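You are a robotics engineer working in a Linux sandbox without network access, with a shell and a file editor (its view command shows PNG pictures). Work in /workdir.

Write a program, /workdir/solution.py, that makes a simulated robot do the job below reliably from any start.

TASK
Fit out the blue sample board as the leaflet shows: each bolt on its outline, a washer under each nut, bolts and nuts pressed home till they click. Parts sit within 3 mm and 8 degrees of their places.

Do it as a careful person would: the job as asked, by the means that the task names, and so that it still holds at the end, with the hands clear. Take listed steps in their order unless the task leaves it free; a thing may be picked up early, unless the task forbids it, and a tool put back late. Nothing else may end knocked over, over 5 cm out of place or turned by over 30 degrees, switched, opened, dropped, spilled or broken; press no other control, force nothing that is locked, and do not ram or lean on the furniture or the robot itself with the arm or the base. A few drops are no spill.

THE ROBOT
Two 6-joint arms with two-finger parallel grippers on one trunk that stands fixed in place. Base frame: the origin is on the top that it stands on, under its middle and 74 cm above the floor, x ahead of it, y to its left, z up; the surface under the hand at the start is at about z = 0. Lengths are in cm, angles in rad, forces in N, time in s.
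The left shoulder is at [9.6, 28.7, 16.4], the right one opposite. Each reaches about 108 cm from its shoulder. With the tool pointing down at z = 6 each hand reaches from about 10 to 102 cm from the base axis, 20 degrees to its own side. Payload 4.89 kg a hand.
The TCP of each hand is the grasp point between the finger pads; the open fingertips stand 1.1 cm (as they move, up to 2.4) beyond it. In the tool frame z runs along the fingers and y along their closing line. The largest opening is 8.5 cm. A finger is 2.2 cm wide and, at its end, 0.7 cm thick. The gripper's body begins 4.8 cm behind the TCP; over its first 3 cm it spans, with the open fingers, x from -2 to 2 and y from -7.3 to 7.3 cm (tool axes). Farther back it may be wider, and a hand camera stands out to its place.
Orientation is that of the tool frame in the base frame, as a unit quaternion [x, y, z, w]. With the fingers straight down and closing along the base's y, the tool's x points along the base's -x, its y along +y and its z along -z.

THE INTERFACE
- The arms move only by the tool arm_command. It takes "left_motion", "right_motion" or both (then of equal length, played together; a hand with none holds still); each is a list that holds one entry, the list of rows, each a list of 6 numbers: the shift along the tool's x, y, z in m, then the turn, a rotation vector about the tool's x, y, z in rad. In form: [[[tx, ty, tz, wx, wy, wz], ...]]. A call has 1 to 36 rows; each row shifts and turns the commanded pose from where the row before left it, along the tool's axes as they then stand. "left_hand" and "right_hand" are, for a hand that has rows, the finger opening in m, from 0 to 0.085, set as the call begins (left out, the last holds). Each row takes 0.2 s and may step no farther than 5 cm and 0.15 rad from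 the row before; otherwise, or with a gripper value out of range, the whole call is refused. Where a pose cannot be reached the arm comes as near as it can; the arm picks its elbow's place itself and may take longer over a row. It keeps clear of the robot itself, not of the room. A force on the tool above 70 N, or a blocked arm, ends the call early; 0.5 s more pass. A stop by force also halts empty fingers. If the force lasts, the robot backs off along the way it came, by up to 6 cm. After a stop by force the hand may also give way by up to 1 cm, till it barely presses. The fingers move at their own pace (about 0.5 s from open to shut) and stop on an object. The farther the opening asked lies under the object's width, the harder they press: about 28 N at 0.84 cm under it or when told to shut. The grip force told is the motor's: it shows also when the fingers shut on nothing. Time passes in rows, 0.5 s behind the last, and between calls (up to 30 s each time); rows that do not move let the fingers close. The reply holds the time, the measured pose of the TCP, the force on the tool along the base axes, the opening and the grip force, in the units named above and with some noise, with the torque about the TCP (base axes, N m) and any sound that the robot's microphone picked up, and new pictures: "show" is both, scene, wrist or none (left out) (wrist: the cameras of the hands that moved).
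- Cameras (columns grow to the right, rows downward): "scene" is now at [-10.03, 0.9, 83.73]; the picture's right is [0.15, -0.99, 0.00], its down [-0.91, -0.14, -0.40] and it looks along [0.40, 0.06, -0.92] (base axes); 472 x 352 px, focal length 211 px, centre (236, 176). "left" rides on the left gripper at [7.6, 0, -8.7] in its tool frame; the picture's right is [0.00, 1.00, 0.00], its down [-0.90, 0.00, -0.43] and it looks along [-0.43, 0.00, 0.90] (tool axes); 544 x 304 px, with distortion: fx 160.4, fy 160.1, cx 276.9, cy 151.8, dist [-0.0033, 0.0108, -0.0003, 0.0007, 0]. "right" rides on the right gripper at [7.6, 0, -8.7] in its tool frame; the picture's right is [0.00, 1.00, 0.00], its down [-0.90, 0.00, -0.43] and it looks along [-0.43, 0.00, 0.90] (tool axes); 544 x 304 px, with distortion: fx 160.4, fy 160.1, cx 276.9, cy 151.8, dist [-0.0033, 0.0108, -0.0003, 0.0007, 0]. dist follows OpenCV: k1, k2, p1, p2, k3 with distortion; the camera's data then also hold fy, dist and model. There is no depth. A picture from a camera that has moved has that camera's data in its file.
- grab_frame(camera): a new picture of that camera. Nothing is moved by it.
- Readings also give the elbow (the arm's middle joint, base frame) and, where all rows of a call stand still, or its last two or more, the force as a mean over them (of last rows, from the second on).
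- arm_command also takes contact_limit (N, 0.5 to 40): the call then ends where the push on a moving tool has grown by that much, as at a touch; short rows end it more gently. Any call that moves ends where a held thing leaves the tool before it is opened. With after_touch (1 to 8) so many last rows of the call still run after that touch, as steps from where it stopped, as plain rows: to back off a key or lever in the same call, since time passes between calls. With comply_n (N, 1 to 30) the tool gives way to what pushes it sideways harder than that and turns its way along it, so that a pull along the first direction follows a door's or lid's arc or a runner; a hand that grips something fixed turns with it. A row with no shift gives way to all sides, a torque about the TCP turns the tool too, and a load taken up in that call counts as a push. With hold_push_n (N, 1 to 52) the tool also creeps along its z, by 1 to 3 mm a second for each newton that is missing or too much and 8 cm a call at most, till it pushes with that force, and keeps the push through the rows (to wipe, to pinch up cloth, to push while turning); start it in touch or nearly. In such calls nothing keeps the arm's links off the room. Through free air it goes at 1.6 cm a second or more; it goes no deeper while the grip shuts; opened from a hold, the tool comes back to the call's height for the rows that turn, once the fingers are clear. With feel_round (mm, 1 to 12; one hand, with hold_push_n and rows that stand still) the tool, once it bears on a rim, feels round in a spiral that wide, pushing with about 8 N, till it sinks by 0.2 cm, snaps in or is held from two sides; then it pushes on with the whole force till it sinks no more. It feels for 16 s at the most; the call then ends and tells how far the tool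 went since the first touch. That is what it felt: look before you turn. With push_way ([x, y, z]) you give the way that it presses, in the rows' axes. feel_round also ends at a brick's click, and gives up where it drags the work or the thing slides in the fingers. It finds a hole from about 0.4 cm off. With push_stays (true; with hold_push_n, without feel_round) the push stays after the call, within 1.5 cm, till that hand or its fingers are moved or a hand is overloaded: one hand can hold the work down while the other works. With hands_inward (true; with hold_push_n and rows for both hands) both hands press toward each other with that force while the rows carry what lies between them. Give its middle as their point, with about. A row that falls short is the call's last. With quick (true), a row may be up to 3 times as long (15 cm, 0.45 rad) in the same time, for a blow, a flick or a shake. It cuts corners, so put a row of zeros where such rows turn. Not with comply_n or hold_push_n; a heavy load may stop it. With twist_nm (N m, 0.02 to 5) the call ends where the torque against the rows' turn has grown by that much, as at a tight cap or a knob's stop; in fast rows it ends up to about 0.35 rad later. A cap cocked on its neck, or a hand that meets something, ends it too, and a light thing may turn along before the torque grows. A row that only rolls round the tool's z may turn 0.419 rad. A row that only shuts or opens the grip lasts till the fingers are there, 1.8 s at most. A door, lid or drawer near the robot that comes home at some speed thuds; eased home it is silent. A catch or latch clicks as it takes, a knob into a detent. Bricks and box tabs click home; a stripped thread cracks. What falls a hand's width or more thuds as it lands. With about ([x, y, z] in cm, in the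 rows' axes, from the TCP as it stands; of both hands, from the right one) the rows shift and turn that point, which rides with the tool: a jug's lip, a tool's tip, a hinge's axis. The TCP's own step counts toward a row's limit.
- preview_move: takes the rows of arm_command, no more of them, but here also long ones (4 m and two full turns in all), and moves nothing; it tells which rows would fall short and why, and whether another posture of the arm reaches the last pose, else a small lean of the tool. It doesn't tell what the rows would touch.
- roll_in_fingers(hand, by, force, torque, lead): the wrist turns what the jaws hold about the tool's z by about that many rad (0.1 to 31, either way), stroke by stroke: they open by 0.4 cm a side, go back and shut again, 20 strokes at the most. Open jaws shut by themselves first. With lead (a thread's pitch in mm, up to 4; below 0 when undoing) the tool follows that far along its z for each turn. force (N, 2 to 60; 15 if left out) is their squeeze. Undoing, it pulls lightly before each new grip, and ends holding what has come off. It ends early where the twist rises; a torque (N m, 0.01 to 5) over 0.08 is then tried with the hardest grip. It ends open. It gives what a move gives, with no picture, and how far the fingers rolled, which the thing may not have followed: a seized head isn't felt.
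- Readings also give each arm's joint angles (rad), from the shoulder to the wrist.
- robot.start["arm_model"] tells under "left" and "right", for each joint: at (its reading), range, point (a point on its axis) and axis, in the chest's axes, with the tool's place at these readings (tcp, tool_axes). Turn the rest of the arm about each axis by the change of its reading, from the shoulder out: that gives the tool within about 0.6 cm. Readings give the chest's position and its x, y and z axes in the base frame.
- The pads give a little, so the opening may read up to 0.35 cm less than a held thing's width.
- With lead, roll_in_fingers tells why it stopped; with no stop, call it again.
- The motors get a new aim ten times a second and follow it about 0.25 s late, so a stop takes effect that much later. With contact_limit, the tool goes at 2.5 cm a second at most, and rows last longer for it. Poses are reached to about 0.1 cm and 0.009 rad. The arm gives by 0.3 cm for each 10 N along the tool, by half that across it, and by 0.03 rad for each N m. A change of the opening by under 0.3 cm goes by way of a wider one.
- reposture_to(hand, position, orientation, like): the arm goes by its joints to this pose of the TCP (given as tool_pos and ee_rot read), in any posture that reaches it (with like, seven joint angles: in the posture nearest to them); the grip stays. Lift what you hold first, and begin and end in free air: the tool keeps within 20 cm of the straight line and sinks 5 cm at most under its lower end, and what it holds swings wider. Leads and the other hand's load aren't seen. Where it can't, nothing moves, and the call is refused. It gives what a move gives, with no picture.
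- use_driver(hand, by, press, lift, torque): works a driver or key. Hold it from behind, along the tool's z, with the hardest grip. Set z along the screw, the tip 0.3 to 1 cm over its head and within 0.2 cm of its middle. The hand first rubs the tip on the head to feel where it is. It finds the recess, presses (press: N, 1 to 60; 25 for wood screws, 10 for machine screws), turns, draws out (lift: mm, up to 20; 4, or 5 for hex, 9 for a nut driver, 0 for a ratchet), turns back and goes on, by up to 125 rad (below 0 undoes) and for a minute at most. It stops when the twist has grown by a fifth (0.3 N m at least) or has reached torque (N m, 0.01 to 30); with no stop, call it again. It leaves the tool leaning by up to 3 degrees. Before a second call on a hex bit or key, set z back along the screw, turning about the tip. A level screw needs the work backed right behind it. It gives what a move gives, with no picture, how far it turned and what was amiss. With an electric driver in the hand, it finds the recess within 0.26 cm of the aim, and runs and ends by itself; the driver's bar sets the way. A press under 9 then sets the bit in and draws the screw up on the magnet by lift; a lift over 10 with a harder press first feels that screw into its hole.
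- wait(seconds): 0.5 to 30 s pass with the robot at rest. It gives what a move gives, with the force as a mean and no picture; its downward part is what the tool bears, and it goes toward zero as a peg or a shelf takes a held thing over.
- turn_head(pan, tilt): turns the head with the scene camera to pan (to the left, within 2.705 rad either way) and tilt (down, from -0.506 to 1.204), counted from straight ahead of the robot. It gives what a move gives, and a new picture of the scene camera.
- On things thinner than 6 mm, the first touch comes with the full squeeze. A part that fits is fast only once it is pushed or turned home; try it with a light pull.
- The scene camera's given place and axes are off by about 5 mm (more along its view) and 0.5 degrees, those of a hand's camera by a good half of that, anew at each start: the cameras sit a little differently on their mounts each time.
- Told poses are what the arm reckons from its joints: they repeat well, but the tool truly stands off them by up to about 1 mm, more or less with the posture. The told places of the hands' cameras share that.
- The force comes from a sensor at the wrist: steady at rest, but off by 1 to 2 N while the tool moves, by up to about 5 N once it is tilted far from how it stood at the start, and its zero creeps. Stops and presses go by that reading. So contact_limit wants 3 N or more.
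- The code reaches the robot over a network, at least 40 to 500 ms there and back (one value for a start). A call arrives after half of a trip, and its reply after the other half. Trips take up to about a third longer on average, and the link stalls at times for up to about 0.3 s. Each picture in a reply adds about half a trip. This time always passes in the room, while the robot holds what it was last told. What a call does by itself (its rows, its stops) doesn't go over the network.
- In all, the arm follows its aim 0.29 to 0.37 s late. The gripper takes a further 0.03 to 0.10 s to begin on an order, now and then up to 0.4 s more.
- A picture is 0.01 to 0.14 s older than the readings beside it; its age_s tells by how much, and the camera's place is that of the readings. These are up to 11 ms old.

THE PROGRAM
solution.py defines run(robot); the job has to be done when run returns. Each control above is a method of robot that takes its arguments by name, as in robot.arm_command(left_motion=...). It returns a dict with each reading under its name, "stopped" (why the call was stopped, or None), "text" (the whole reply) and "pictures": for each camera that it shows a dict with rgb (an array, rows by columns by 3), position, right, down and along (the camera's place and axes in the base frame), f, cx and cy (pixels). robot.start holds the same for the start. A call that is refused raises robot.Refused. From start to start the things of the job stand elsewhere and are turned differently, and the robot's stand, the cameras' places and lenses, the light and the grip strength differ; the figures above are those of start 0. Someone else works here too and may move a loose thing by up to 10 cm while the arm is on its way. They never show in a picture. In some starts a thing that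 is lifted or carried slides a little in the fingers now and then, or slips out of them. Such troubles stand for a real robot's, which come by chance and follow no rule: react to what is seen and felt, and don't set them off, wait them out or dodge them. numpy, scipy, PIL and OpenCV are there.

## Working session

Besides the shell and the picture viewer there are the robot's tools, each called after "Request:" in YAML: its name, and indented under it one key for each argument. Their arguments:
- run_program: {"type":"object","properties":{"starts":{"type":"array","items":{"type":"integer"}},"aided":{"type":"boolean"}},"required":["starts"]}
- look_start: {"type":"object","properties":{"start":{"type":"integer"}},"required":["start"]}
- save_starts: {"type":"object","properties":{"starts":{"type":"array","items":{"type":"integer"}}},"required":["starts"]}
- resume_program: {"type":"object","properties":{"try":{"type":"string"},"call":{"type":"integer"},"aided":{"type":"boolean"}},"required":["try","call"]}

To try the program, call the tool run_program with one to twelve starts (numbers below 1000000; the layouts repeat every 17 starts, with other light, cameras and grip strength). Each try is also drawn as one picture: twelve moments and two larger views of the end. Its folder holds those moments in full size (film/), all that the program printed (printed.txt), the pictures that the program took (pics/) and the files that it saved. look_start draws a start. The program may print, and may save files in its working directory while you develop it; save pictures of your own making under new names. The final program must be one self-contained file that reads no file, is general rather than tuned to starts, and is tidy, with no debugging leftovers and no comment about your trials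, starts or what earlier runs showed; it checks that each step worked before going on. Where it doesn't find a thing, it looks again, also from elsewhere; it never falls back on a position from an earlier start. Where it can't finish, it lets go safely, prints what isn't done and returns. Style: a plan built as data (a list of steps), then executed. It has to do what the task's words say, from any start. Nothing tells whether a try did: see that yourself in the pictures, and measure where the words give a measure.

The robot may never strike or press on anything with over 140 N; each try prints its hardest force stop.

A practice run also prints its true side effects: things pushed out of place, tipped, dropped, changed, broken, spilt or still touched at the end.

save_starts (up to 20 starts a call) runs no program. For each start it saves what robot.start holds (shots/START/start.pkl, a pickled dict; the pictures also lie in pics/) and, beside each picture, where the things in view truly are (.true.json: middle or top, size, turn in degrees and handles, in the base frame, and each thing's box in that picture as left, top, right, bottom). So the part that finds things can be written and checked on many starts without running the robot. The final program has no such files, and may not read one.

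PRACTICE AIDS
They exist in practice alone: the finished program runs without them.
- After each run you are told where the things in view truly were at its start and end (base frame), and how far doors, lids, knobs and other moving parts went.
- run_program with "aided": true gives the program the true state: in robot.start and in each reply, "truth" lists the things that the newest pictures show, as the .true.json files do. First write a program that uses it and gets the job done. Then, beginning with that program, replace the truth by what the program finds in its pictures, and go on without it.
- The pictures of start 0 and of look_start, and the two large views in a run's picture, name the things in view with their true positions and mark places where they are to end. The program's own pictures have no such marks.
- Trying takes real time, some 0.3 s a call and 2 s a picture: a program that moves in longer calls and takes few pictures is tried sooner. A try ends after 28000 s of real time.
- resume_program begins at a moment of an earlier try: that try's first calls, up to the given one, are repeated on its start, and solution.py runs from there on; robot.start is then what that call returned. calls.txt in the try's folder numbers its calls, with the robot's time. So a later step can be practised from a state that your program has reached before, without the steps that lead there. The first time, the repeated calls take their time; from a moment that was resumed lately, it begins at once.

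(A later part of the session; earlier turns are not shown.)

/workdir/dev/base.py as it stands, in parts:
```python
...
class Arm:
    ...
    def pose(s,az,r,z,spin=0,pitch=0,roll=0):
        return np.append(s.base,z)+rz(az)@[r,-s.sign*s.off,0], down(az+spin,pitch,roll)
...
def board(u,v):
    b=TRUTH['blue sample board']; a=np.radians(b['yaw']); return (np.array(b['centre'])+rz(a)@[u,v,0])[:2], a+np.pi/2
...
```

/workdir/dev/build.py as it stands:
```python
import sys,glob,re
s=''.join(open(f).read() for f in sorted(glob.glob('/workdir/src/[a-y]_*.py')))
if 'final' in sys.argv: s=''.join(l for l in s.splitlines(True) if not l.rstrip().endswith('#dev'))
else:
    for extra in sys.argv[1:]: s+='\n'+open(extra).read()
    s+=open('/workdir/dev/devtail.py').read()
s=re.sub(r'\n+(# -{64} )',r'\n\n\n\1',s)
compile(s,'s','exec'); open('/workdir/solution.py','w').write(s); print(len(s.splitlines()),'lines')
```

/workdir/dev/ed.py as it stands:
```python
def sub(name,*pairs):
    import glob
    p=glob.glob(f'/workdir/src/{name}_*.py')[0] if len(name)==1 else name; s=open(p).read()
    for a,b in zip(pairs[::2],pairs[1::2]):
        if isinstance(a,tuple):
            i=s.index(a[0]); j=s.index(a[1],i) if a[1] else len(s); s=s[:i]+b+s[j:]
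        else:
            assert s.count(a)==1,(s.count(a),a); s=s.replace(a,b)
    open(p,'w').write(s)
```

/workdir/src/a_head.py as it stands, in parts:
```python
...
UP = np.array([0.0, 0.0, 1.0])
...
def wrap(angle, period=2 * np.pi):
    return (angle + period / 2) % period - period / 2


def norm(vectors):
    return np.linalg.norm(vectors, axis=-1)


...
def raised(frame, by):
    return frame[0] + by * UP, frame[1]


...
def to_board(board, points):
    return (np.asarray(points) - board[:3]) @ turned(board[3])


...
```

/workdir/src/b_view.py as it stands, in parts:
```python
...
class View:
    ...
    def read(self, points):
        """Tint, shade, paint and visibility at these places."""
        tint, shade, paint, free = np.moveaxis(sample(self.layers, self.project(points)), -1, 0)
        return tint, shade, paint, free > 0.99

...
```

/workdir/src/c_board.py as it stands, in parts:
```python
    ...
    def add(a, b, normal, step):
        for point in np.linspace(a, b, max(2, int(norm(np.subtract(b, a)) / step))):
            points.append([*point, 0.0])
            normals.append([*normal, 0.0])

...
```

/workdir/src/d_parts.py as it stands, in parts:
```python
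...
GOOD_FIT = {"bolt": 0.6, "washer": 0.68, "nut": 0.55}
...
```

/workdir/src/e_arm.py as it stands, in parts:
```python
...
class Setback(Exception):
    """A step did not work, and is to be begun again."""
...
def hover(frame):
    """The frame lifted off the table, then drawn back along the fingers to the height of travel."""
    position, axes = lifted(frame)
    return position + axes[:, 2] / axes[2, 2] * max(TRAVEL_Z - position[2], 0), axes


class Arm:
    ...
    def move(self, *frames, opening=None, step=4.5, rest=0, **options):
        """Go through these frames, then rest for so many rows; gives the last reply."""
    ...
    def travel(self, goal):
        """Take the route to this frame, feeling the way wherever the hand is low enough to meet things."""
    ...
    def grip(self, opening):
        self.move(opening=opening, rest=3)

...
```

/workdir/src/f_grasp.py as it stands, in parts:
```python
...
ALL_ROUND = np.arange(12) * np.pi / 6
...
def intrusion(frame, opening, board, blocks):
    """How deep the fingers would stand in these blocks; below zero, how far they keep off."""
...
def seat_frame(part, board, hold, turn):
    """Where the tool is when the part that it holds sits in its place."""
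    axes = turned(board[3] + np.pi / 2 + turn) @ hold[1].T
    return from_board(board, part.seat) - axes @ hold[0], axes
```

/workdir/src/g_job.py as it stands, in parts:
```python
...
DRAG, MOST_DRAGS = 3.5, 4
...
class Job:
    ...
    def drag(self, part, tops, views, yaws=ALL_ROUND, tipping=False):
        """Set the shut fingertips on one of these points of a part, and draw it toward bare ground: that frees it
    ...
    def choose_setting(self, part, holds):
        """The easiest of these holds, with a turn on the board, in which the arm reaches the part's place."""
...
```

```bash
cd /workdir && sed -n 1,420p src/g_job.py
```

```text
# ---------------------------------------------------------------- the job

TABLE = ((-6, 70), (-56, 69))
SUPPORTS = {"bolt": (0.0, 1.7), "washer": (0.0, 2.6), "nut": (0.0,)}
STRAY_SUPPORTS = (0.0, 1.2, BOARD_TOP, 2.8, 3.8)
STRAY_REACH = 12
LENIENCY = 0.13
BOLT_LEEWAY = 0.35
DRAG, MOST_DRAGS = 3.5, 4
# x, y, z, yaw and lean of the left hand as it surveys its side of the table
STATIONS = ((12, 14, 12, -2.8, 0), (27, 36, 16, 0, 0.4), (42, 50, 16, 0, 0.2), (44, 24, 16, 0, 0))

Sighting = namedtuple("Sighting", "score pose views")


def square(middle, reach):
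    return [(value - reach, value + reach) for value in middle[:2]]


class Job:
    def __init__(self, robot):
        self.link = Link(robot)
        self.arms = {side: Arm(self.link, side) for side in ("left", "right")}
        self.arm = None             # the arm at work; the other is parked
        self.board = None
        self.leaflet = None
        self.surveys = [[]]         # lists of views, each of one state of the table
        self.doubts = []            # (part, pose) where a part was sought in vain
        self.tried = {}             # part: the grasps that have failed since it was last moved
        self.strays = {}            # part: where it was lost, or last seen since
        self.dragged = []           # a part for each time that it was dragged
        self.carried = None         # (part, the frame from which it was taken)
        self.fitted = []

    def use(self, arm):
        """Bring this arm over the table, and the other one out of its way."""
        if arm is not self.arm:
            if self.arm:
                self.arm.park()
            self.arm = arm
            arm.unpark()
        return arm

    def arms_for(self, *points):
        return sorted(self.arms.values(), key=lambda arm: sum(map(arm.strain, points)) - (arm is self.arm))

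    def allows(self, frame, opening):
        """A quick test of a frame against the arm's range and the leaflet."""
        _, reach, _, spin, _, _ = self.arm.polar((frame[0] - 20 * frame[1][:, 2], frame[1]))
        return 10 < reach < 90 and abs(spin) < 2.95 and clear_of_leaflet(frame, opening, self.leaflet)

    def look_from(self, frames):
        """Views from those of these frames that the hand can go to."""
        for frame in frames:
            if clear_of_leaflet(frame, self.arm.opening, self.leaflet) and self.arm.reaches(frame):
                self.arm.travel(frame)
                yield self.arm.look(self.board)

    # ------------------------------------------------------------ getting to know the table

    def look_over_table(self):
        for arm in self.arms.values():
            arm.park()
        self.arm = None
        for pan, tilt in ((0.0, 1.15), (0.25, 1.0), (-0.25, 1.0)):
            view = View(self.link.call("turn_head", pan=pan, tilt=tilt)["pictures"]["scene"])
            board = spot_board(view)
            if board is not None:
                self.board, self.leaflet = board, find_leaflet(view)
                trace('   leaflet', self.leaflet, 'board', self.board)  #dev
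                for arm in self.arms.values():
                    arm.fence = self.leaflet[0] - 5
                return
        raise Setback("the board is not in sight")

    def calibrate_camera(self, side):
        arm = self.use(self.arms[side])
        x, y = np.clip(self.board[0], 25, self.leaflet[0] - 8), self.board[1]
        views = list(self.look_from(arm.over((x, y + aside), TRAVEL_Z, spin)
                                    for aside, spin in ((5, -2.3), (-5, -0.8), (5, 0.8), (-5, 2.3))))
        result = calibrate(views) if len(views) > 2 else None
        if result is None:
            self.look_over_table()
            raise Setback("the views of the board don't agree")
        arm.mount, self.board = result
        self.surveys[-1] += views
        keep('mount', side, arm.mount)  #dev

    def survey(self, side):
        arm = self.use(self.arms[side])
        arm.grip(WIDE_OPEN)
        self.surveys[-1] += self.look_from((np.array([x, arm.sign * y, z], float), pointing_down(arm.sign * yaw, lean))
                                           for x, y, z, yaw, lean in STATIONS)

    def look_round(self, point):
        arm = self.use(self.arms_for(point)[0])
        arm.grip(WIDE_OPEN)
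        self.surveys.append(list(self.look_from(arm.freed(arm.over(point, TRAVEL_Z, spin)) for spin in (-2.1, 0, 2.1))))
        return self.surveys[-1]

    def find_board(self):
        """Bring the board's pose up to date: it is loose, and may have been moved."""
        board = track_board(self.arm.look(), self.board)
        if board is None:
            frames = (self.arm.freed(self.arm.over(self.board, SURVEY_Z, spin)) for spin in (0, 1.5, -1.5))
            guesses = ((view, spot_board(view)) for view in self.look_from(frames))
            found = (track_board(view, guess) for view, guess in guesses if guess is not None)
            board = next((board for board in found if board is not None), None)
        if board is None:
            raise Setback("the board is not in sight")
        self.board = board

    # ------------------------------------------------------------ finding a part

    def rivals(self, part):
        """The loose parts that might be taken for this one."""
        others = (Part(kind, column) for kind in SUPPORTS for column in range(len(SIZES)))
        return [other for other in others if other != part and other not in self.fitted
                and (other.kind == "bolt") == (part.kind == "bolt")
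                and abs(np.log(other.width / part.width)) < (0.3 if other.kind == part.kind else 0.2)]

    def may_lie_at(self, part, pose):
        if over_board(self.board, pose):
            taken = (from_board(self.board, other.seat) for other in self.fitted if other.column != part.column)
            return (part in self.strays and norm(pose[:2] - self.strays[part][:2]) < 2 * STRAY_REACH
                    and pose[2] > BOARD_TOP and all(norm(pose[:2] - seat[:2]) > 1 for seat in taken))
        depth, across, _ = (pose[:3] - self.leaflet) @ turned(self.leaflet[2])
        return (norm(pose[:2]) > 4.5 and all(norm(pose[:2] - arm.base) > 7.5 for arm in self.arms.values())
                and depth < (0.5 if abs(across) < LEAFLET_HALF_WIDTH - 0.5 else LEAFLET_DEPTH))

    def rival_score(self, part, pose, views):
        """How well the likeliest other part explains what shows at this pose, on this part's scale of scores."""
        scores = [0.0]
        for other in self.rivals(part):
            alike = other.kind == part.kind
            for support in (pose[2] - part.lying_z,) if alike else SUPPORTS[other.kind]:
                start = slid(part, pose, views, other, support + other.lying_z) * (1, 1, 1, 1, alike)
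                scores.append(settle(other, start, views)[0] + GOOD_FIT[part.kind] - GOOD_FIT[other.kind])
        return max(scores)

    def search(self, part, views, area, doubts=()):
        """The likeliest place of the part in these views. A place counts less where it is in doubt, where it suits
        another part better, or where steel lay already before the part strayed."""
        stray = part in self.strays
        poses = likely_poses(part, views, area, STRAY_SUPPORTS if stray else SUPPORTS[part.kind],
                             lambda pose: self.may_lie_at(part, pose), 12 if stray else 6)
        best, least = Sighting(-np.inf, None, views), GOOD_FIT[part.kind] - LENIENCY
        for fit, pose in sorted((settle(part, pose, views, stray) for pose in poses), key=lambda found: -found[0]):
            back = placed(frame_of(pose), spine(part))
            fallen_here = stray and steel_at(self.surveys[0], back).mean() < 0.6 * steel_at(views, back).mean()
            doubt = 0.2 * sum(other == part and norm(pose[:2] - spot[:2]) < 1.5 for other, spot in doubts)
            score = fit - 0.2 * (stray and not fallen_here)
            if score > max(least, best.score + doubt):
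                trace(f'      candidate {fit:.2f} {score - doubt:.2f} rival {self.rival_score(part, pose, views):.2f}', pose, truth_error(part, pose))  #dev
                score -= (0.5 if fallen_here else 2) * max(self.rival_score(part, pose, views) - fit, 0)
                if score > max(least, best.score + doubt):
                    best = Sighting(score - doubt, pose, views)
        return best

    def find_upright(self, part, views):
        """The top of a stray nut or washer that stands on its rim, a new patch of steel amid bare ground, the yaw of
        its axis, and from 0 to 1 how clearly it shows."""
        xs, ys = (np.arange(low, high, 0.2) for low, high in square(self.strays[part], STRAY_REACH))
        feet = grid(xs, ys, [0])
        feet[:, 2] = self.floor_under(feet)
        tops = feet + 0.9 * part.width * UP

        def blurred(values, width):
            return cv2.GaussianBlur(values.astype(np.float32).reshape(len(xs), -1), (0, 0), width / 0.2).ravel()

        new = blurred(steel_at(views, tops), 0.16 * part.width) - 3 * blurred(steel_at(self.surveys[0], tops), 0.6)
        new *= blurred(np.any([view.shows_ground(feet, feet[:, 2] > 0) for view in views], 0), part.width / 2) > 0.3
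        for other in self.fitted:
            new *= footprint(other, (to_board(self.board, tops) - other.seat) @ turned(np.pi / 2)) > 0.7
        top = tops[new.argmax()]
        trace(f'      upright {new.max():.2f}', top, truth_error(part, np.append(top, (0, 0))))  #dev
        offsets = (tops - top) @ (1, 1j, 0)
        stretch = (steel_at(views, tops) * (np.abs(offsets) < 0.8 * part.width) * offsets) ** 2
        return top, np.angle(-stretch.sum()) / 2, new.max() * self.may_lie_at(part, top)

    def drag(self, part, tops, views, yaws=ALL_ROUND, tipping=False):
        """Set the shut fingertips on one of these points of a part, and draw it toward bare ground: that frees it
        from an edge, or tips it over where it stands on its rim. Tells whether that could be done."""
        if self.dragged.count(part) >= MOST_DRAGS:
            return False
        arm, blocks = self.use(self.arms_for(tops[0])[0]), fixtures(self.fitted)
        arm.grip(0.0)
        options = drags(tops, views, over_board(self.board, tops.mean(0)), yaws, tipping)
        free = ((frame, way) for frame, way, _ in sorted(options, key=lambda option: option[2])
                if all(self.allows(end, 0) and intrusion(end, 0, self.board, blocks) < -0.1
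                       for end in (frame, (frame[0] + DRAG * way, frame[1]))))
        frame, way = next((option for option in islice(free, 20) if arm.reaches(option[0])), (None, None))
        if frame is None:
            return False
        arm.travel(raised(frame, 2))
        unloaded = arm.force
        if arm.lower(raised(frame, -0.6)):
            self.press(unloaded, self.link.clicks, 0)
        trace('      drag', part, arm.polar(frame), way, arm.position - frame[0], arm.force - unloaded)  #dev
        arm.shift(DRAG * way, step=0.4, contact_limit=15)
        trace('      dragged', arm.position - frame[0], arm.force - unloaded)  #dev
        self.strays[part] = tops.mean(0) + DRAG * way
        self.dragged.append(part)
        self.tried.pop(part, None)
        arm.back_off()
        return True

    def bare_spot(self, near, views):
        """A point of the table near this one with bare ground all round it."""
        def merit(spot):
            ground = spot + grid(range(-6, 7), range(-6, 7), [0])
            bare = np.any([view.shows_ground(ground, False) for view in views], 0).mean()
            return 100 * bare - norm(spot - near) - self.arm.strain(spot)

        return max(grid(np.arange(16, self.arm.fence - 2, 2), range(-34, 35, 2), [0]), key=merit)

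    def lift_out(self, part, top, axis, views):
        """Take a nut just as it stands or leans, and put it down on the open table. Tells whether that was tried."""
        arm = self.use(self.arms_for(top)[0])
        grasp = self.choose_grasp(part, clutches(part, top, axis), top, views)
        if grasp is None:
            return False
        self.tried.setdefault(part, []).append(grasp)
        arm.grip(grasp.opening)
        arm.travel(backed(grasp.frame, part.width))
        arm.lower(grasp.frame)
        arm.move(opening=0.0, rest=5)
        trace('      clutch', part, arm.opening, arm.position - grasp.frame[0])  #dev
        if arm.opening > part.height / 2:
            landing = arm.over(self.bare_spot(top, views), arm.position[2] + 0.5)
            self.carried = part, landing
            arm.travel(landing)
            arm.lower((at_height(arm.position, 2.5), arm.axes))
            self.carried, self.strays[part] = None, arm.position
            del self.tried[part]
        arm.grip(arm.opening + 1)
        arm.back_off()
        return True

    def lay_flat(self, part, top, axis, views):
        """Have a go at a part that stands on its rim; on the board a nut has no room to be tipped over."""
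        if part.kind == "washer":
            return self.drag(part, top[None], views)
        yaws = axis + grid([0, np.pi], LEANS[:3]).sum(1)
        tipped = not over_board(self.board, top) and self.drag(part, top[None], views, yaws, tipping=True)
        return tipped or self.lift_out(part, top, axis, views)

    def search_round(self, part, clarity):
        """Sightings round the place where the part was lost. Till one is good, whatever shows this clearly to stand
        on its rim there is laid flat."""
        for tips_left in (2, 1, 0) if part in self.strays else ():
            views = self.look_round(self.strays[part])
            keep('stray', part, self.strays[part], len(views), self.board, [tuple(p) for p in self.fitted], self.leaflet)  #dev
            yield self.search(part, views, square(self.strays[part], STRAY_REACH), self.doubts)
            if part.kind == "bolt" or not tips_left:
                return
            top, axis, shows = self.find_upright(part, views)
            if shows < clarity or not self.lay_flat(part, top, axis, views):
                return

    def sightings(self, part):
        """What shows of the part round the place where it was lost, in the surveys at hand, and in new ones."""
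        yield from self.search_round(part, 0.6)
        for views in self.surveys[:1] + self.surveys[:0:-1][:2]:
            yield self.search(part, views, TABLE, self.doubts)
        self.surveys.append([])
        for arm in self.arms_for():
            self.survey(arm.side)
            yield self.search(part, self.surveys[-1], TABLE, self.doubts)
        if part.kind != "bolt":
            yield from self.search_round(part, 0.25)

    def fell_in_place(self, part):
        """Whether this is a washer that was lost over its own peg and lies round it."""
        ring = from_board(self.board, part.seat + spine(part))
        return (part.kind == "washer" and part in self.strays and norm((ring.mean(0) - self.strays[part])[:2]) < 3
                and np.mean([steel_at([view], ring) for view in self.look_round(self.strays[part])]) > 0.48)

    def locate(self, part):
        """Where the part seems to be. Once it has been lost or missed, a weak sighting is the last resort."""
        wary = part in self.strays or any(other == part for other, _ in self.doubts)
        found = []
        for sighting in self.sightings(part):
            if sighting.pose is not None:
                found.append(sighting)
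                if not wary or sighting.score > GOOD_FIT[part.kind]:
                    break
        if not found:
            raise Setback("it is not in sight")
        return max(found, key=lambda sighting: sighting.score)

    def forget(self, part, pose):
        """Strike the part from the surveys at a place that it has left."""
        rim = placed(frame_of(pose), outline(part)[0])
        for views in self.surveys:
            for view in views:
                view.erase(np.vstack([rim, rim - 0.7 * part.height * UP]))

    def note_missing(self, part, pose, views):
        """Doubt a place where these views fail to show the part. If they show bare ground there, it has been moved:
        strike it from the surveys, and tell so."""
        self.doubts.append((part, pose))
        rim = placed(frame_of(pose), outline(part)[0])
        gone = any(view.shows_ground(rim, over_board(self.board, pose)).mean() > 0.7 for view in views)
        if gone:
            self.forget(part, pose)
        return gone

    def approach(self, part, pose, grasp):
        """Bring the hand over the place where the part was seen, and look for it closely from two sides."""
        position, axes = hover(grasp.frame)
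        asides = ((-4, 6, 0), (-4, -6, 0), (0, 0, 0), (-6, 0, 0), (5, 0, 0))
        frames = ((at_height(position + axes @ aside, TRAVEL_Z), axes) for aside in asides)
        views = list(islice(self.look_from(frames), 2))
        keep('close', part, pose, len(views), self.board, [tuple(p) for p in self.fitted], self.leaflet)  #dev
        found = self.search(part, views, square(pose, 2))
        if found.score < GOOD_FIT[part.kind]:
            found = max(found, self.search(part, views, square(pose, 15), self.doubts), key=lambda other: other.score)
        if found.pose is None or norm((found.pose - pose)[:2]) > (2.5 if found.score > GOOD_FIT[part.kind] else 1):
            if self.note_missing(part, pose, views) and found.pose is None:
                self.look_round(pose)
        if found.pose is None:
            raise Setback("it isn't where it was seen")
        if part in self.strays and found.score > GOOD_FIT[part.kind]:
            self.strays[part] = found.pose[:3]
        return found

    # ------------------------------------------------------------ taking a part

    def floor_under(self, points):
        return BOARD_TOP * over_board(self.board, points)

    def choose_grasp(self, part, options, place, views):
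        """The best of these grasps with which the arm at work can both take the part and set it; None if none."""
        arm, floor, blocks = self.arm, self.floor_under(place), fixtures(self.fitted)
        near = norm(arm.position[:2] - place[:2]) < 12
        if floor:
            blocks = blocks[1:]

        def fouling(grasp):
            closed = intrusion(grasp.frame, min(part.width, grasp.opening), self.board, blocks)
            return max(intrusion(*grasp[:2], self.board, blocks), closed - 0.2)

        def cost(grasp):
            turning = norm(turn_between(arm.axes, grasp.frame[1])) if near else abs(arm.polar(grasp.frame)[3])
            repeats = sum(likeness(grasp, other) for other in self.tried.get(part, ()))
            by_post = ramp(norm(placed(grasp.frame, CAMERA_IN_TOOL)[0, :2]), 14, 6)
            return (grasp.cost + 0.2 * turning + 5 * repeats + by_post + 4 * ramp(fouling(grasp), -0.25, 0.1)
                    + 4 * crowding(*grasp[:2], views, floor > 0))

        free = (grasp for grasp in options if self.allows(*grasp[:2]) and fouling(grasp) < 0.1)
        out_of_reach = []
        for grasp in sorted(free, key=cost):
            if not any(np.allclose(grasp.frame[1], axes) for axes in out_of_reach):
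                if arm.reaches(grasp.frame) and self.choose_setting(part, [grasp.hold]):
                    trace('      grasp', arm.side, round(cost(grasp), 2), arm.polar(grasp.frame), round(grasp.opening, 2), grasp.hold[0], len(out_of_reach), round(intrusion(*grasp[:2], self.board, blocks), 2))  #dev
                    return grasp
                out_of_reach.append(grasp.frame[1])
        return None

    def find_grasp(self, part):
        """A close sighting of the part, and a grasp for the arm then at work. A part that leaves the fingers no
        room, or has escaped them twice, is first drawn into the open."""
        sighting, close = self.locate(part), False
        for _ in range(8):
            pose = sighting.pose
            for arm in self.arms_for() if close else self.arms_for(pose, from_board(self.board, part.seat)):
                self.use(arm).grip(part.width + 1.7)
                grasp = self.choose_grasp(part, grasps(part, pose, self.floor_under(pose)), pose, sighting.views)
                if grasp:
                    break
            loose = part in self.strays or pose[2] < part.lying_z + 0.7
            if grasp is None or close and loose and len(self.tried.get(part, ())) > 1:
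                tops = placed(frame_of(pose), spine(part)[::3])
                if sighting.score > GOOD_FIT[part.kind] and self.drag(part, tops, sighting.views):
                    self.forget(part, pose)
                    sighting, close = self.locate(part), False
                    continue
            if grasp is None:
                self.doubts.append((part, pose))
                break
            if close:
                return sighting, grasp
            sighting = self.approach(part, pose, grasp)
            close = norm(sighting.pose[:2] - pose[:2]) < 2.5
        raise Setback("neither hand has room to take it")

    def pick(self, part):
        """Take the part; gives its frame in the tool's axes."""
        sighting, grasp = self.find_grasp(part)
        arm = self.arm
        self.tried.setdefault(part, []).append(grasp)
        standoff = part.height + 1.5
        arm.travel(backed(grasp.frame, standoff))
        view = arm.look(self.board)
        keep('pick', part, sighting.pose, len(sighting.views) + 1)  #dev
        _, pose = fit_part(part, sighting.pose, sighting.views + [view], 0.4 * np.array(SPREADS[part.kind]))
        score, _ = fit_part(part, pose, [view], (0.03, 0.03, 0, 0, 0))
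        trace(f'      exact {score:.2f}', pose, truth_error(part, pose))  #dev
        if score < 0.6 * GOOD_FIT[part.kind]:
            if self.note_missing(part, sighting.pose, [view]):
                del self.tried[part]
                self.look_round(pose)
            raise Setback("it isn't under the hand")
        if score < GOOD_FIT[part.kind]:
            self.doubts.append((part, pose))
        grasp = renewed(grasp, grasps(part, pose, self.floor_under(pose)))
        hold = self.close_on(part, grasp, standoff - 0.6)
        keep('grip', part, hold)  #dev
        if not self.spans(part):
            if part in self.strays or any(self.spans(other) for other in self.rivals(part)):
                self.doubts.append((part, pose))
            raise Setback(f"the fingers closed to {arm.opening} cm")
        self.carried = part, arm.frame
        del self.tried[part]
        self.doubts = [doubt for doubt in self.doubts if doubt[0] != part]
        self.forget(part, pose)
        return hold

    def close_on(self, part, grasp, standoff):
```

```bash
cd /workdir && sed -n 420,680p src/g_job.py; cat dev/devtail.py
```

```text
    def close_on(self, part, grasp, standoff):
        """Go down round the part and shut the fingers; gives the hold that results."""
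        arm = self.arm
        arm.grip(grasp.opening)
        arm.home_in(backed(grasp.frame, standoff), contact_limit=5)
        touched = arm.lower(grasp.frame, 4.5)
        miss = arm.position - grasp.frame[0]
        if miss[2] > grasp.slack + 0.1 or norm(miss[:2]) > 0.4 + 0.4 * miss[2]:
            raise Setback("the fingers don't get down beside it")
        hold = grasp.hold[0] - miss @ arm.axes * (1, 0, 1), grasp.hold[1]
        if touched and part.height < 0.3:
            self.pinch(part, hold)
        else:
            arm.move(opening=part.width - 1.0, rest=5)
        trace('      grip', arm.opening, 'miss', miss, 'F', arm.force, touched)  #dev
        return hold

    def pinch(self, part, hold):
        """Lift a thin washer off its floor with hardly any squeeze: with more, the rounded fingertips ride over it."""
        arm, floor = self.arm, raised(self.arm.frame, -0.3)
        for squeeze in (0.08, 0.12, 0.04) * 2:
            arm.grip(part.width + 0.5)
            arm.lower(floor)
            arm.grip(part.width - squeeze)
            arm.shift(2.5 * UP, step=0.5)
            trace('      pinched', arm.opening)  #dev
            if steel_at([arm.look()], placed(arm.frame, placed(hold, spine(part)))).mean() > 0.5:
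                return
        raise Setback("it stayed behind")

    def spans(self, part):
        """Whether the fingers have closed on something of just this part's width."""
        return -0.05 * part.width - 0.07 < self.arm.opening - part.width < 0.08

    def holds(self, part):
        return self.arm.opening > part.width - 0.4

    # ------------------------------------------------------------ setting a part

    def choose_setting(self, part, holds):
        """The easiest of these holds, with a turn on the board, in which the arm reaches the part's place."""
        def cost(setting):
            _, _, _, spin, lean, _ = self.arm.polar(seat_frame(part, self.board, *setting))
            return abs(spin) + 5 * abs(np.sin(setting[1])) + 40 * abs(lean)

        for setting in sorted(product(holds, seat_turns(part)), key=cost):
            frame = seat_frame(part, self.board, *setting)
            if self.allows(frame, part.width + 1) and self.arm.reaches(frame):
                return setting
        return None

    def line_up(self, part, setting, offset):
        """Come down, watching the board, to this offset in its axes from the part's place; gives the tool's frame
        at that place."""
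        def aim():
            position, axes = seat_frame(part, self.board, *setting)
            return position + turned(self.board[3]) @ offset, axes

        for _ in range(3):
            self.arm.travel(hover(aim()))
            self.find_board()
            self.arm.travel(raised(aim(), 0.4))
            self.find_board()
            if norm(self.arm.position - aim()[0]) < 0.8:
                self.arm.home_in(aim())
                return seat_frame(part, self.board, *setting)
        raise Setback("the board doesn't stay in sight")

    def feel_for_clip(self, entry, unloaded):
        """Lower a bolt into the mouth of its clips, then slide it along till its head touches the first of them."""
        arm, onward = self.arm, turned(self.board[3])[:, 1]
        for frame in (entry, raised(entry, -0.5)):
            if arm.lower(frame, 5):
                arm.lower(frame, 5)
            for step in (BOLT_LEEWAY - 0.1, 0.12, 0.12, 0.12, 0.12, 0.12):
                arm.shift(step * onward, rest=2)
                push = (unloaded - arm.force) @ onward
                trace('      slide', round((arm.position - entry[0]) @ onward - BOLT_LEEWAY, 2), round(arm.position[2] - entry[0][2], 2), round(push, 1))  #dev
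                if push > 3:
                    arm.shift(-(push / STIFFNESS[0] + 0.1) * onward, rest=1)
                    return
        raise Setback("its head doesn't meet the clip")

    def press(self, unloaded, clicks, most):
        """Push down step by step, giving way sideways, till the push has grown to the most; tells whether a
        further click came before that."""
        arm = self.arm
        for _ in range(20):
            load = arm.force - unloaded
            trace('      press', arm.position, load, self.link.clicks - clicks)  #dev
            if self.link.clicks > clicks or load[2] > most:
                break
            arm.shift(np.append(np.clip(0.7 * load[:2] / STIFFNESS[:2], -0.1, 0.1), -0.15), rest=2)
        clicked = self.link.clicks > clicks
        arm.shift(0.7 * (arm.force - unloaded - 6 * UP) / STIFFNESS, rest=2)
        trace('      eased', arm.force - unloaded, self.link.clicks - clicks)  #dev
        return clicked

    def place(self, part, hold):
        """Set the part that the hand holds in its place, and let go of it."""
        arm, size, setting = self.arm, part.size, self.choose_setting(part, [hold])
        if setting is None:
            raise Setback("its place is out of reach")
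        entry = (0, -BOLT_LEEWAY, size.thread) if part.kind == "bolt" else (0, 0, size.washer_high + size.nut_high)
        seat = self.line_up(part, setting, entry + 0.9 * UP)
        keep('over', part, hold, self.board)  #dev
        trace('      over', truth_seat(part), 'F', arm.force)  #dev
        if not self.holds(part):
            raise Setback("it has left the fingers")
        arm.move(rest=2)
        unloaded, clicks = arm.force, self.link.clicks
        if part.kind == "bolt":
            self.feel_for_clip((at_height(arm.position, seat[0][2] + 0.65 * size.thread), seat[1]), unloaded)
            seat = at_height(arm.position, seat[0][2]), seat[1]
        arm.lower(raised(seat, -0.2))
        trace('      in', arm.position - seat[0], 'F', arm.force - unloaded)  #dev
        down = seat[0][2] + (WASHER_FALL + 0.45 if part.kind == "washer" else 0.6)
        if part.kind != "bolt" and arm.position[2] > down:
            arm.move(rest=3, hold_push_n=8, feel_round=5, push_way=(-UP @ arm.axes).tolist())
            trace('      felt', arm.position - seat[0], 'F', arm.force - unloaded)  #dev
        if part.kind != "washer" and self.holds(part):
            self.press(unloaded, clicks, 20)
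        if self.link.clicks <= clicks and not (self.holds(part) and arm.position[2] < down):
            raise Setback("it didn't go home")
        arm.grip(part.width + 0.7)
        self.note_fitted(part)
        arm.travel(hover(arm.frame))
        arm.look()  #dev
        keep('done', part, self.board)  #dev
        trace('      done', self.link.clicks - clicks, truth_seat(part))  #dev
        if part.kind != "washer" and self.link.clicks <= clicks:
            self.press_home(part)

    def note_fitted(self, part):
        self.carried = None
        self.strays.pop(part, None)
        self.fitted.append(part)

    def press_home(self, part):
        """Press a part in its place with the fingertips: a bolt on its shank, a nut on both sides of its peg."""
        for arm in self.arms_for(from_board(self.board, part.seat)):
            self.use(arm).grip(0.0 if part.kind == "bolt" else part.size.thread)
            setting = self.choose_setting(part, touches(part))
            if setting:
                break
        else:
            raise Setback(f"neither hand reaches the {part}")
        seat = self.line_up(part, setting, 1.2 * UP)
        unloaded, clicks = arm.force, self.link.clicks
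        arm.lower(raised(seat, -0.2))
        trace('      touch', part, arm.position - seat[0], 'F', arm.force - unloaded)  #dev
        if not self.press(unloaded, clicks, 10) and abs(arm.position[2] - seat[0][2]) > 0.35:
            self.fitted.remove(part)
            self.strays[part] = arm.position
            raise Setback(f"the {part} has left its place")
        arm.travel(hover(arm.frame))
        trace('      repressed', self.link.clicks - clicks, truth_seat(part))  #dev

    def fit(self, part):
        if part.kind == "nut" and Part("washer", part.column) not in self.fitted:
            raise Setback("its washer is missing")
        if self.fell_in_place(part):
            self.note_fitted(part)
        if part not in self.fitted:
            self.place(part, self.pick(part))

    def unclicked(self):
        return sum(part.kind != "washer" for part in self.fitted) - self.link.clicks

    def count_clicks(self):
        """Press the bolts and nuts once more for as long as one of them is loose; fit again any that has strayed."""
        for part in list(self.fitted):
            if part.kind != "washer" and self.unclicked() > 0:
                self.press_home(part)
        for part in list(self.strays):
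            self.fit(part)
        trace('      clicks', self.link.clicks, 'short', self.unclicked())  #dev
        if self.unclicked() > 0:
            raise Setback(f"{self.unclicked()} of them didn't")

    def stand_clear(self):
        arm = self.arm
        arm.travel(arm.freed(arm.over(self.board, 25)))
        arm.grip(WIDE_OPEN)
        arm.look()  #dev
        trace('      END', *(f'\n           END {part} {truth_seat(part)}' for part in self.fitted))  #dev

    def recover(self):
        """After a setback: put down what the hand holds, where it came from if that can be done, and back off."""
        arm = self.arm
        if arm is None:
            return
        if self.carried:
            part, origin = self.carried
            arm.move(rest=3)
            with suppress(Setback):
                if self.holds(part):
                    arm.back_off()
                    arm.travel(raised(origin, 1.5))
            if self.holds(part):
                arm.lower((at_height(arm.position, 2), arm.axes), 5)
            self.carried, self.strays[part] = None, arm.position
            trace('      LOST', part, arm.position, arm.opening)  #dev
        arm.grip(arm.opening + 0.6)
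        arm.back_off()


# ---------------------------------------------------------------- the plan

Step = namedtuple("Step", "stage title action arguments", defaults=[()])


def fitting(kind):
    parts = [Part(kind, column) for column in reversed(range(len(SIZES)))]
    return [Step(kind, f"fit the {part}", Job.fit, (part,)) for part in parts]


PLAN = [
    Step("overview", "look over the table", Job.look_over_table),
    Step("survey", "calibrate the right camera", Job.calibrate_camera, ("right",)),
    Step("survey", "survey the right side", Job.survey, ("right",)),
    Step("survey", "calibrate the left camera", Job.calibrate_camera, ("left",)),
    Step("survey", "survey the left side", Job.survey, ("left",)),
    *fitting("bolt"),
    Step("bolt", "see that all bolts have clicked", Job.count_clicks),
    *fitting("washer"),
    *fitting("nut"),
    Step("check", "see that all bolts and nuts have clicked", Job.count_clicks),
    Step("end", "move the hands clear", Job.stand_clear),
]
VITAL_STAGES = ("overview", "survey")
ATTEMPTS, PASSES = 5, 2


def attempt(job, step):
    """Try a step a few times; tells whether it worked."""
    trace(step.title)  #dev
    for _ in range(ATTEMPTS):
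        try:
            step.action(job, *step.arguments)
            return True
        except Setback as setback:
            print(f"{step.title}: {setback}")
            with suppress(Setback):
                job.recover()
    return False


def run(robot):
    """Work through the plan stage by stage; a step that fails gets another turn at the end of its stage."""
    job, undone = Job(robot), []
    for _, steps in groupby(PLAN, key=lambda step: step.stage):
        pending = list(steps)
        if not any(step.stage in VITAL_STAGES for step in undone):
            for _ in range(PASSES):
                pending = [step for step in pending if not attempt(job, step)]
        undone += pending
    for step in undone:
        print(f"Not done: {step.title}")
    if not undone:
        print("The board is fitted out.")


# ---- dev logging
import pickle as _pk, builtins as _b, traceback as _tb
np.set_printoptions(suppress=True, linewidth=200, precision=2, legacy='1.25')
_out = None; _log = None; _TRUTH = {}; _N = [0, 0.0]
_NAMES = ['ten', 'twelve', 'sixteen', 'twenty', 'twenty-four']
def trace(*a): _b.print(f'{_N[0]:4d}', *a, file=_out, flush=True)
def print(*a): trace('PRINT', *a)
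def keep(tag, *a): _pk.dump((tag, [tuple(x) if isinstance(x, Part) else x for x in a]), _log); _log.flush()
def _true(part): return _TRUTH.get(f'size {_NAMES[part.column]} {part.kind}')
def truth_error(part, pose):
    t = _true(part)
    if not t: return ''
    per = {'bolt': 2 * np.pi, 'nut': np.pi / 3, 'washer': 1e-9}[part.kind]
    return f"TRUE err {(pose[:3] - t['centre']) @ turned(pose[3])} yaw {np.degrees(wrap(pose[3] - np.radians(t['yaw'] + 90), per)):.0f} tilt {t['tilt']}"
def truth_seat(part):
    t, b = _true(part), _TRUTH.get('blue sample board')
    if not t or not b: return ''
    return f"TRUE seat {to_board(np.array([*b['centre'][:2], BOARD_TOP, np.radians(b['yaw'])]), t['centre']) - part.seat} yaw {t['yaw'] - b['yaw']} tilt {t['tilt']}"
class _Enough(Exception): pass
_CAP = globals().get('_CAP', [1300])
class _Proxy:
    def __init__(s, robot): s._r = robot; s.start = robot.start; s.Refused = robot.Refused
    def __getattr__(s, name):
        def call(**kw):
            d = getattr(s._r, name)(**kw); _N[0] += 1
            if _N[0] > _CAP[0]: raise _Enough
            for t in d.get('truth') or []: _TRUTH[t['name']] = t
            extra = [l[:150] for l in d['text'].split('\n') if not l.startswith(('left_', 'right_', 'chest', 'head ', 'time', 'left joints', 'right joints', 'stops so far')) and 'changed by as much' not in l]
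            if extra and (name != 'preview_move' or 'would fall' in d['text']): trace('         >', name[:7], extra)
            _pk.dump(('call', (_N[0], name, kw, dict(d))), _log); _log.flush()
            return d
        return call
_run = run
def run(robot):
    global _out, _log
    _out = open('out.txt', 'w'); _log = open('log.pkl', 'wb')
    try: _run(_Proxy(robot))
    except _Enough: trace('PRINT CAPPED')
    except Exception: trace(_tb.format_exc()); raise
```

```bash
cd /workdir && python3 - <<'E'
exec(open('dev/ed.py').read())
sub('g',
'''            return max(intrusion(*grasp[:2], self.board, blocks), closed - 0.2)
''','''            return max(intrusion(*grasp[:2], self.board, blocks), closed - 0.2 * (part.kind != "bolt"))
''',
'''                if sighting.score > GOOD_FIT[part.kind] and self.drag(part, tops, sighting.views):
''','''                yaws = [pose[3]] if self.lies_on_clips(part, pose) else ALL_ROUND
                if sighting.score > GOOD_FIT[part.kind] and self.drag(part, tops, sighting.views, yaws):
''',
'''    def choose_grasp(self''','''    def lies_on_clips(self, part, pose):
        """Whether this is a bolt that lies along its own clips, where it can slide only lengthwise."""
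        aside, along, _ = to_board(self.board, pose[:3]) - part.seat
        askew = wrap(pose[3] - self.board[3] - np.pi / 2)
        return part.kind == "bolt" and abs(aside) < 0.5 and abs(along) < DRAG and abs(askew) < 0.15

    def choose_grasp(self''')
E
cat > dev/x8.py <<'E'
# dev only: drop nuts (and some bolts) over the board; small kit for speed
_P = {"bolt": 0.2, "washer": 0.0, "nut": 0.7}
ATTEMPTS, PASSES = 4, 1
_CAP = [1400]
_place = Job.place; _rng = []; _slipped = set()
def _slip(self, part, hold):
    if not _rng: _rng.append(np.random.default_rng(int(self.board[0] * 1000)))
    r, arm = _rng[0], self.arm
    if part in _slipped or r.random() > _P[part.kind]: _slipped.add(part); return _place(self, part, hold)
    _slipped.add(part); u = r.random(); setting = self.choose_setting(part, [hold]); seat = seat_frame(part, self.board, *setting)
    if u < 0.75:
        a, b = hover(arm.frame), hover(seat); how = 'way'; d = (a[0] - b[0]) / norm(a[0] - b[0])
        arm.travel((b[0] + d * r.uniform(0, 7), b[1])); v = -d * r.uniform(0, 1.0)
    else: arm.travel(raised(seat, r.uniform(3.5, 6.5))); how = 'over'; v = 0 * UP
    arm.move((arm.position + 3 * v, arm.axes), step=max(norm(v), .1), opening=part.width + 0.7, rest=2); arm.move(rest=2); arm.grip(0.0)
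    raise Setback(f"SLIP {how}")
Job.place = _slip
E
python3 dev/build.py final && python3 dev/lint.py; python3 dev/build.py dev/x8.py; cat dev/sum.py; cat dev/slips.py
```

```text
1627 lines
unused def run
undefined set()
1721 lines
import sys,glob,re,collections
import numpy as np
for run in sorted(glob.glob(f'/workdir/runs/{sys.argv[1]}'),key=lambda r:(r[14:17],int(r.split('start')[1]))):
    t=open(run+'/out.txt').read(); n=int(run.split('start')[1])
    P=collections.OrderedDict()
    for c,m in re.findall(r'(\d+) PRINT (.*)',t): P.setdefault(m.replace('fit the ',''),[]).append(c)
    E=[(p,np.array(v.split(),float),float(y),int(tl)) for p,v,y,tl in re.findall(r'END (M\d+ \w+) TRUE seat \[(.*?)\] yaw (\S+) tilt (\d+)',t)]
    worst=max(E,key=lambda e:np.linalg.norm(e[1])) if E else None
    print(run[14:],f'(L{n%17})',len(E),'parts; worst',worst and (worst[0],worst[1].tolist()),re.findall(r'clicks (.*)',t)[-1:], 'lost',re.findall(r'(\d+) +LOST (M\d+ \w)',t),'repress',t.count('repressed'), 'TRACEBACK' if 'Traceback' in t else '')
    for k,v in P.items():
        if 'fitted out' not in k: print('     ',k,','.join(v[:8]))
import sys,glob,re
short={"don't get down":'DOWN',"not in sight":'UNSEEN',"isn't where":'GONE',"closed to":'WIDTH',"go home":'HOME',"meet the clip":'CLIP',"neither":'REACH',"no room":'ROOM',"under the hand":'UNDER',"stopped":'STOP',"missing":None}
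for run in sorted(glob.glob(f'/workdir/runs/{sys.argv[1]}')):
    t=open(run+'/out.txt').read(); out=[]
    for blk in re.split(r'\n(?= *\d+ (?:fit the|see that|move the))',t):
        P=re.findall(r'(\d+) PRINT fit the (M\d+ \w)\w+: (.*)',blk)
        if not P or 'missing' in P[0][2]: continue
        if 'SLIP' not in blk and any(o.startswith(P[0][1]) for o in out): out.append(P[0][1]+' again '+('ok' if '  done' in blk else 'FAIL')); continue
        out.append(P[0][1]+' '+' '.join(next((v for k,v in short.items() if k in m),m.replace('SLIP ',''))+'@'+n for n,_,m in P)+(' ok' if '  done' in blk else ' FAIL'))
    print(run[14:],'Traceback' in t); print('   '+'\n   '.join(out))
```

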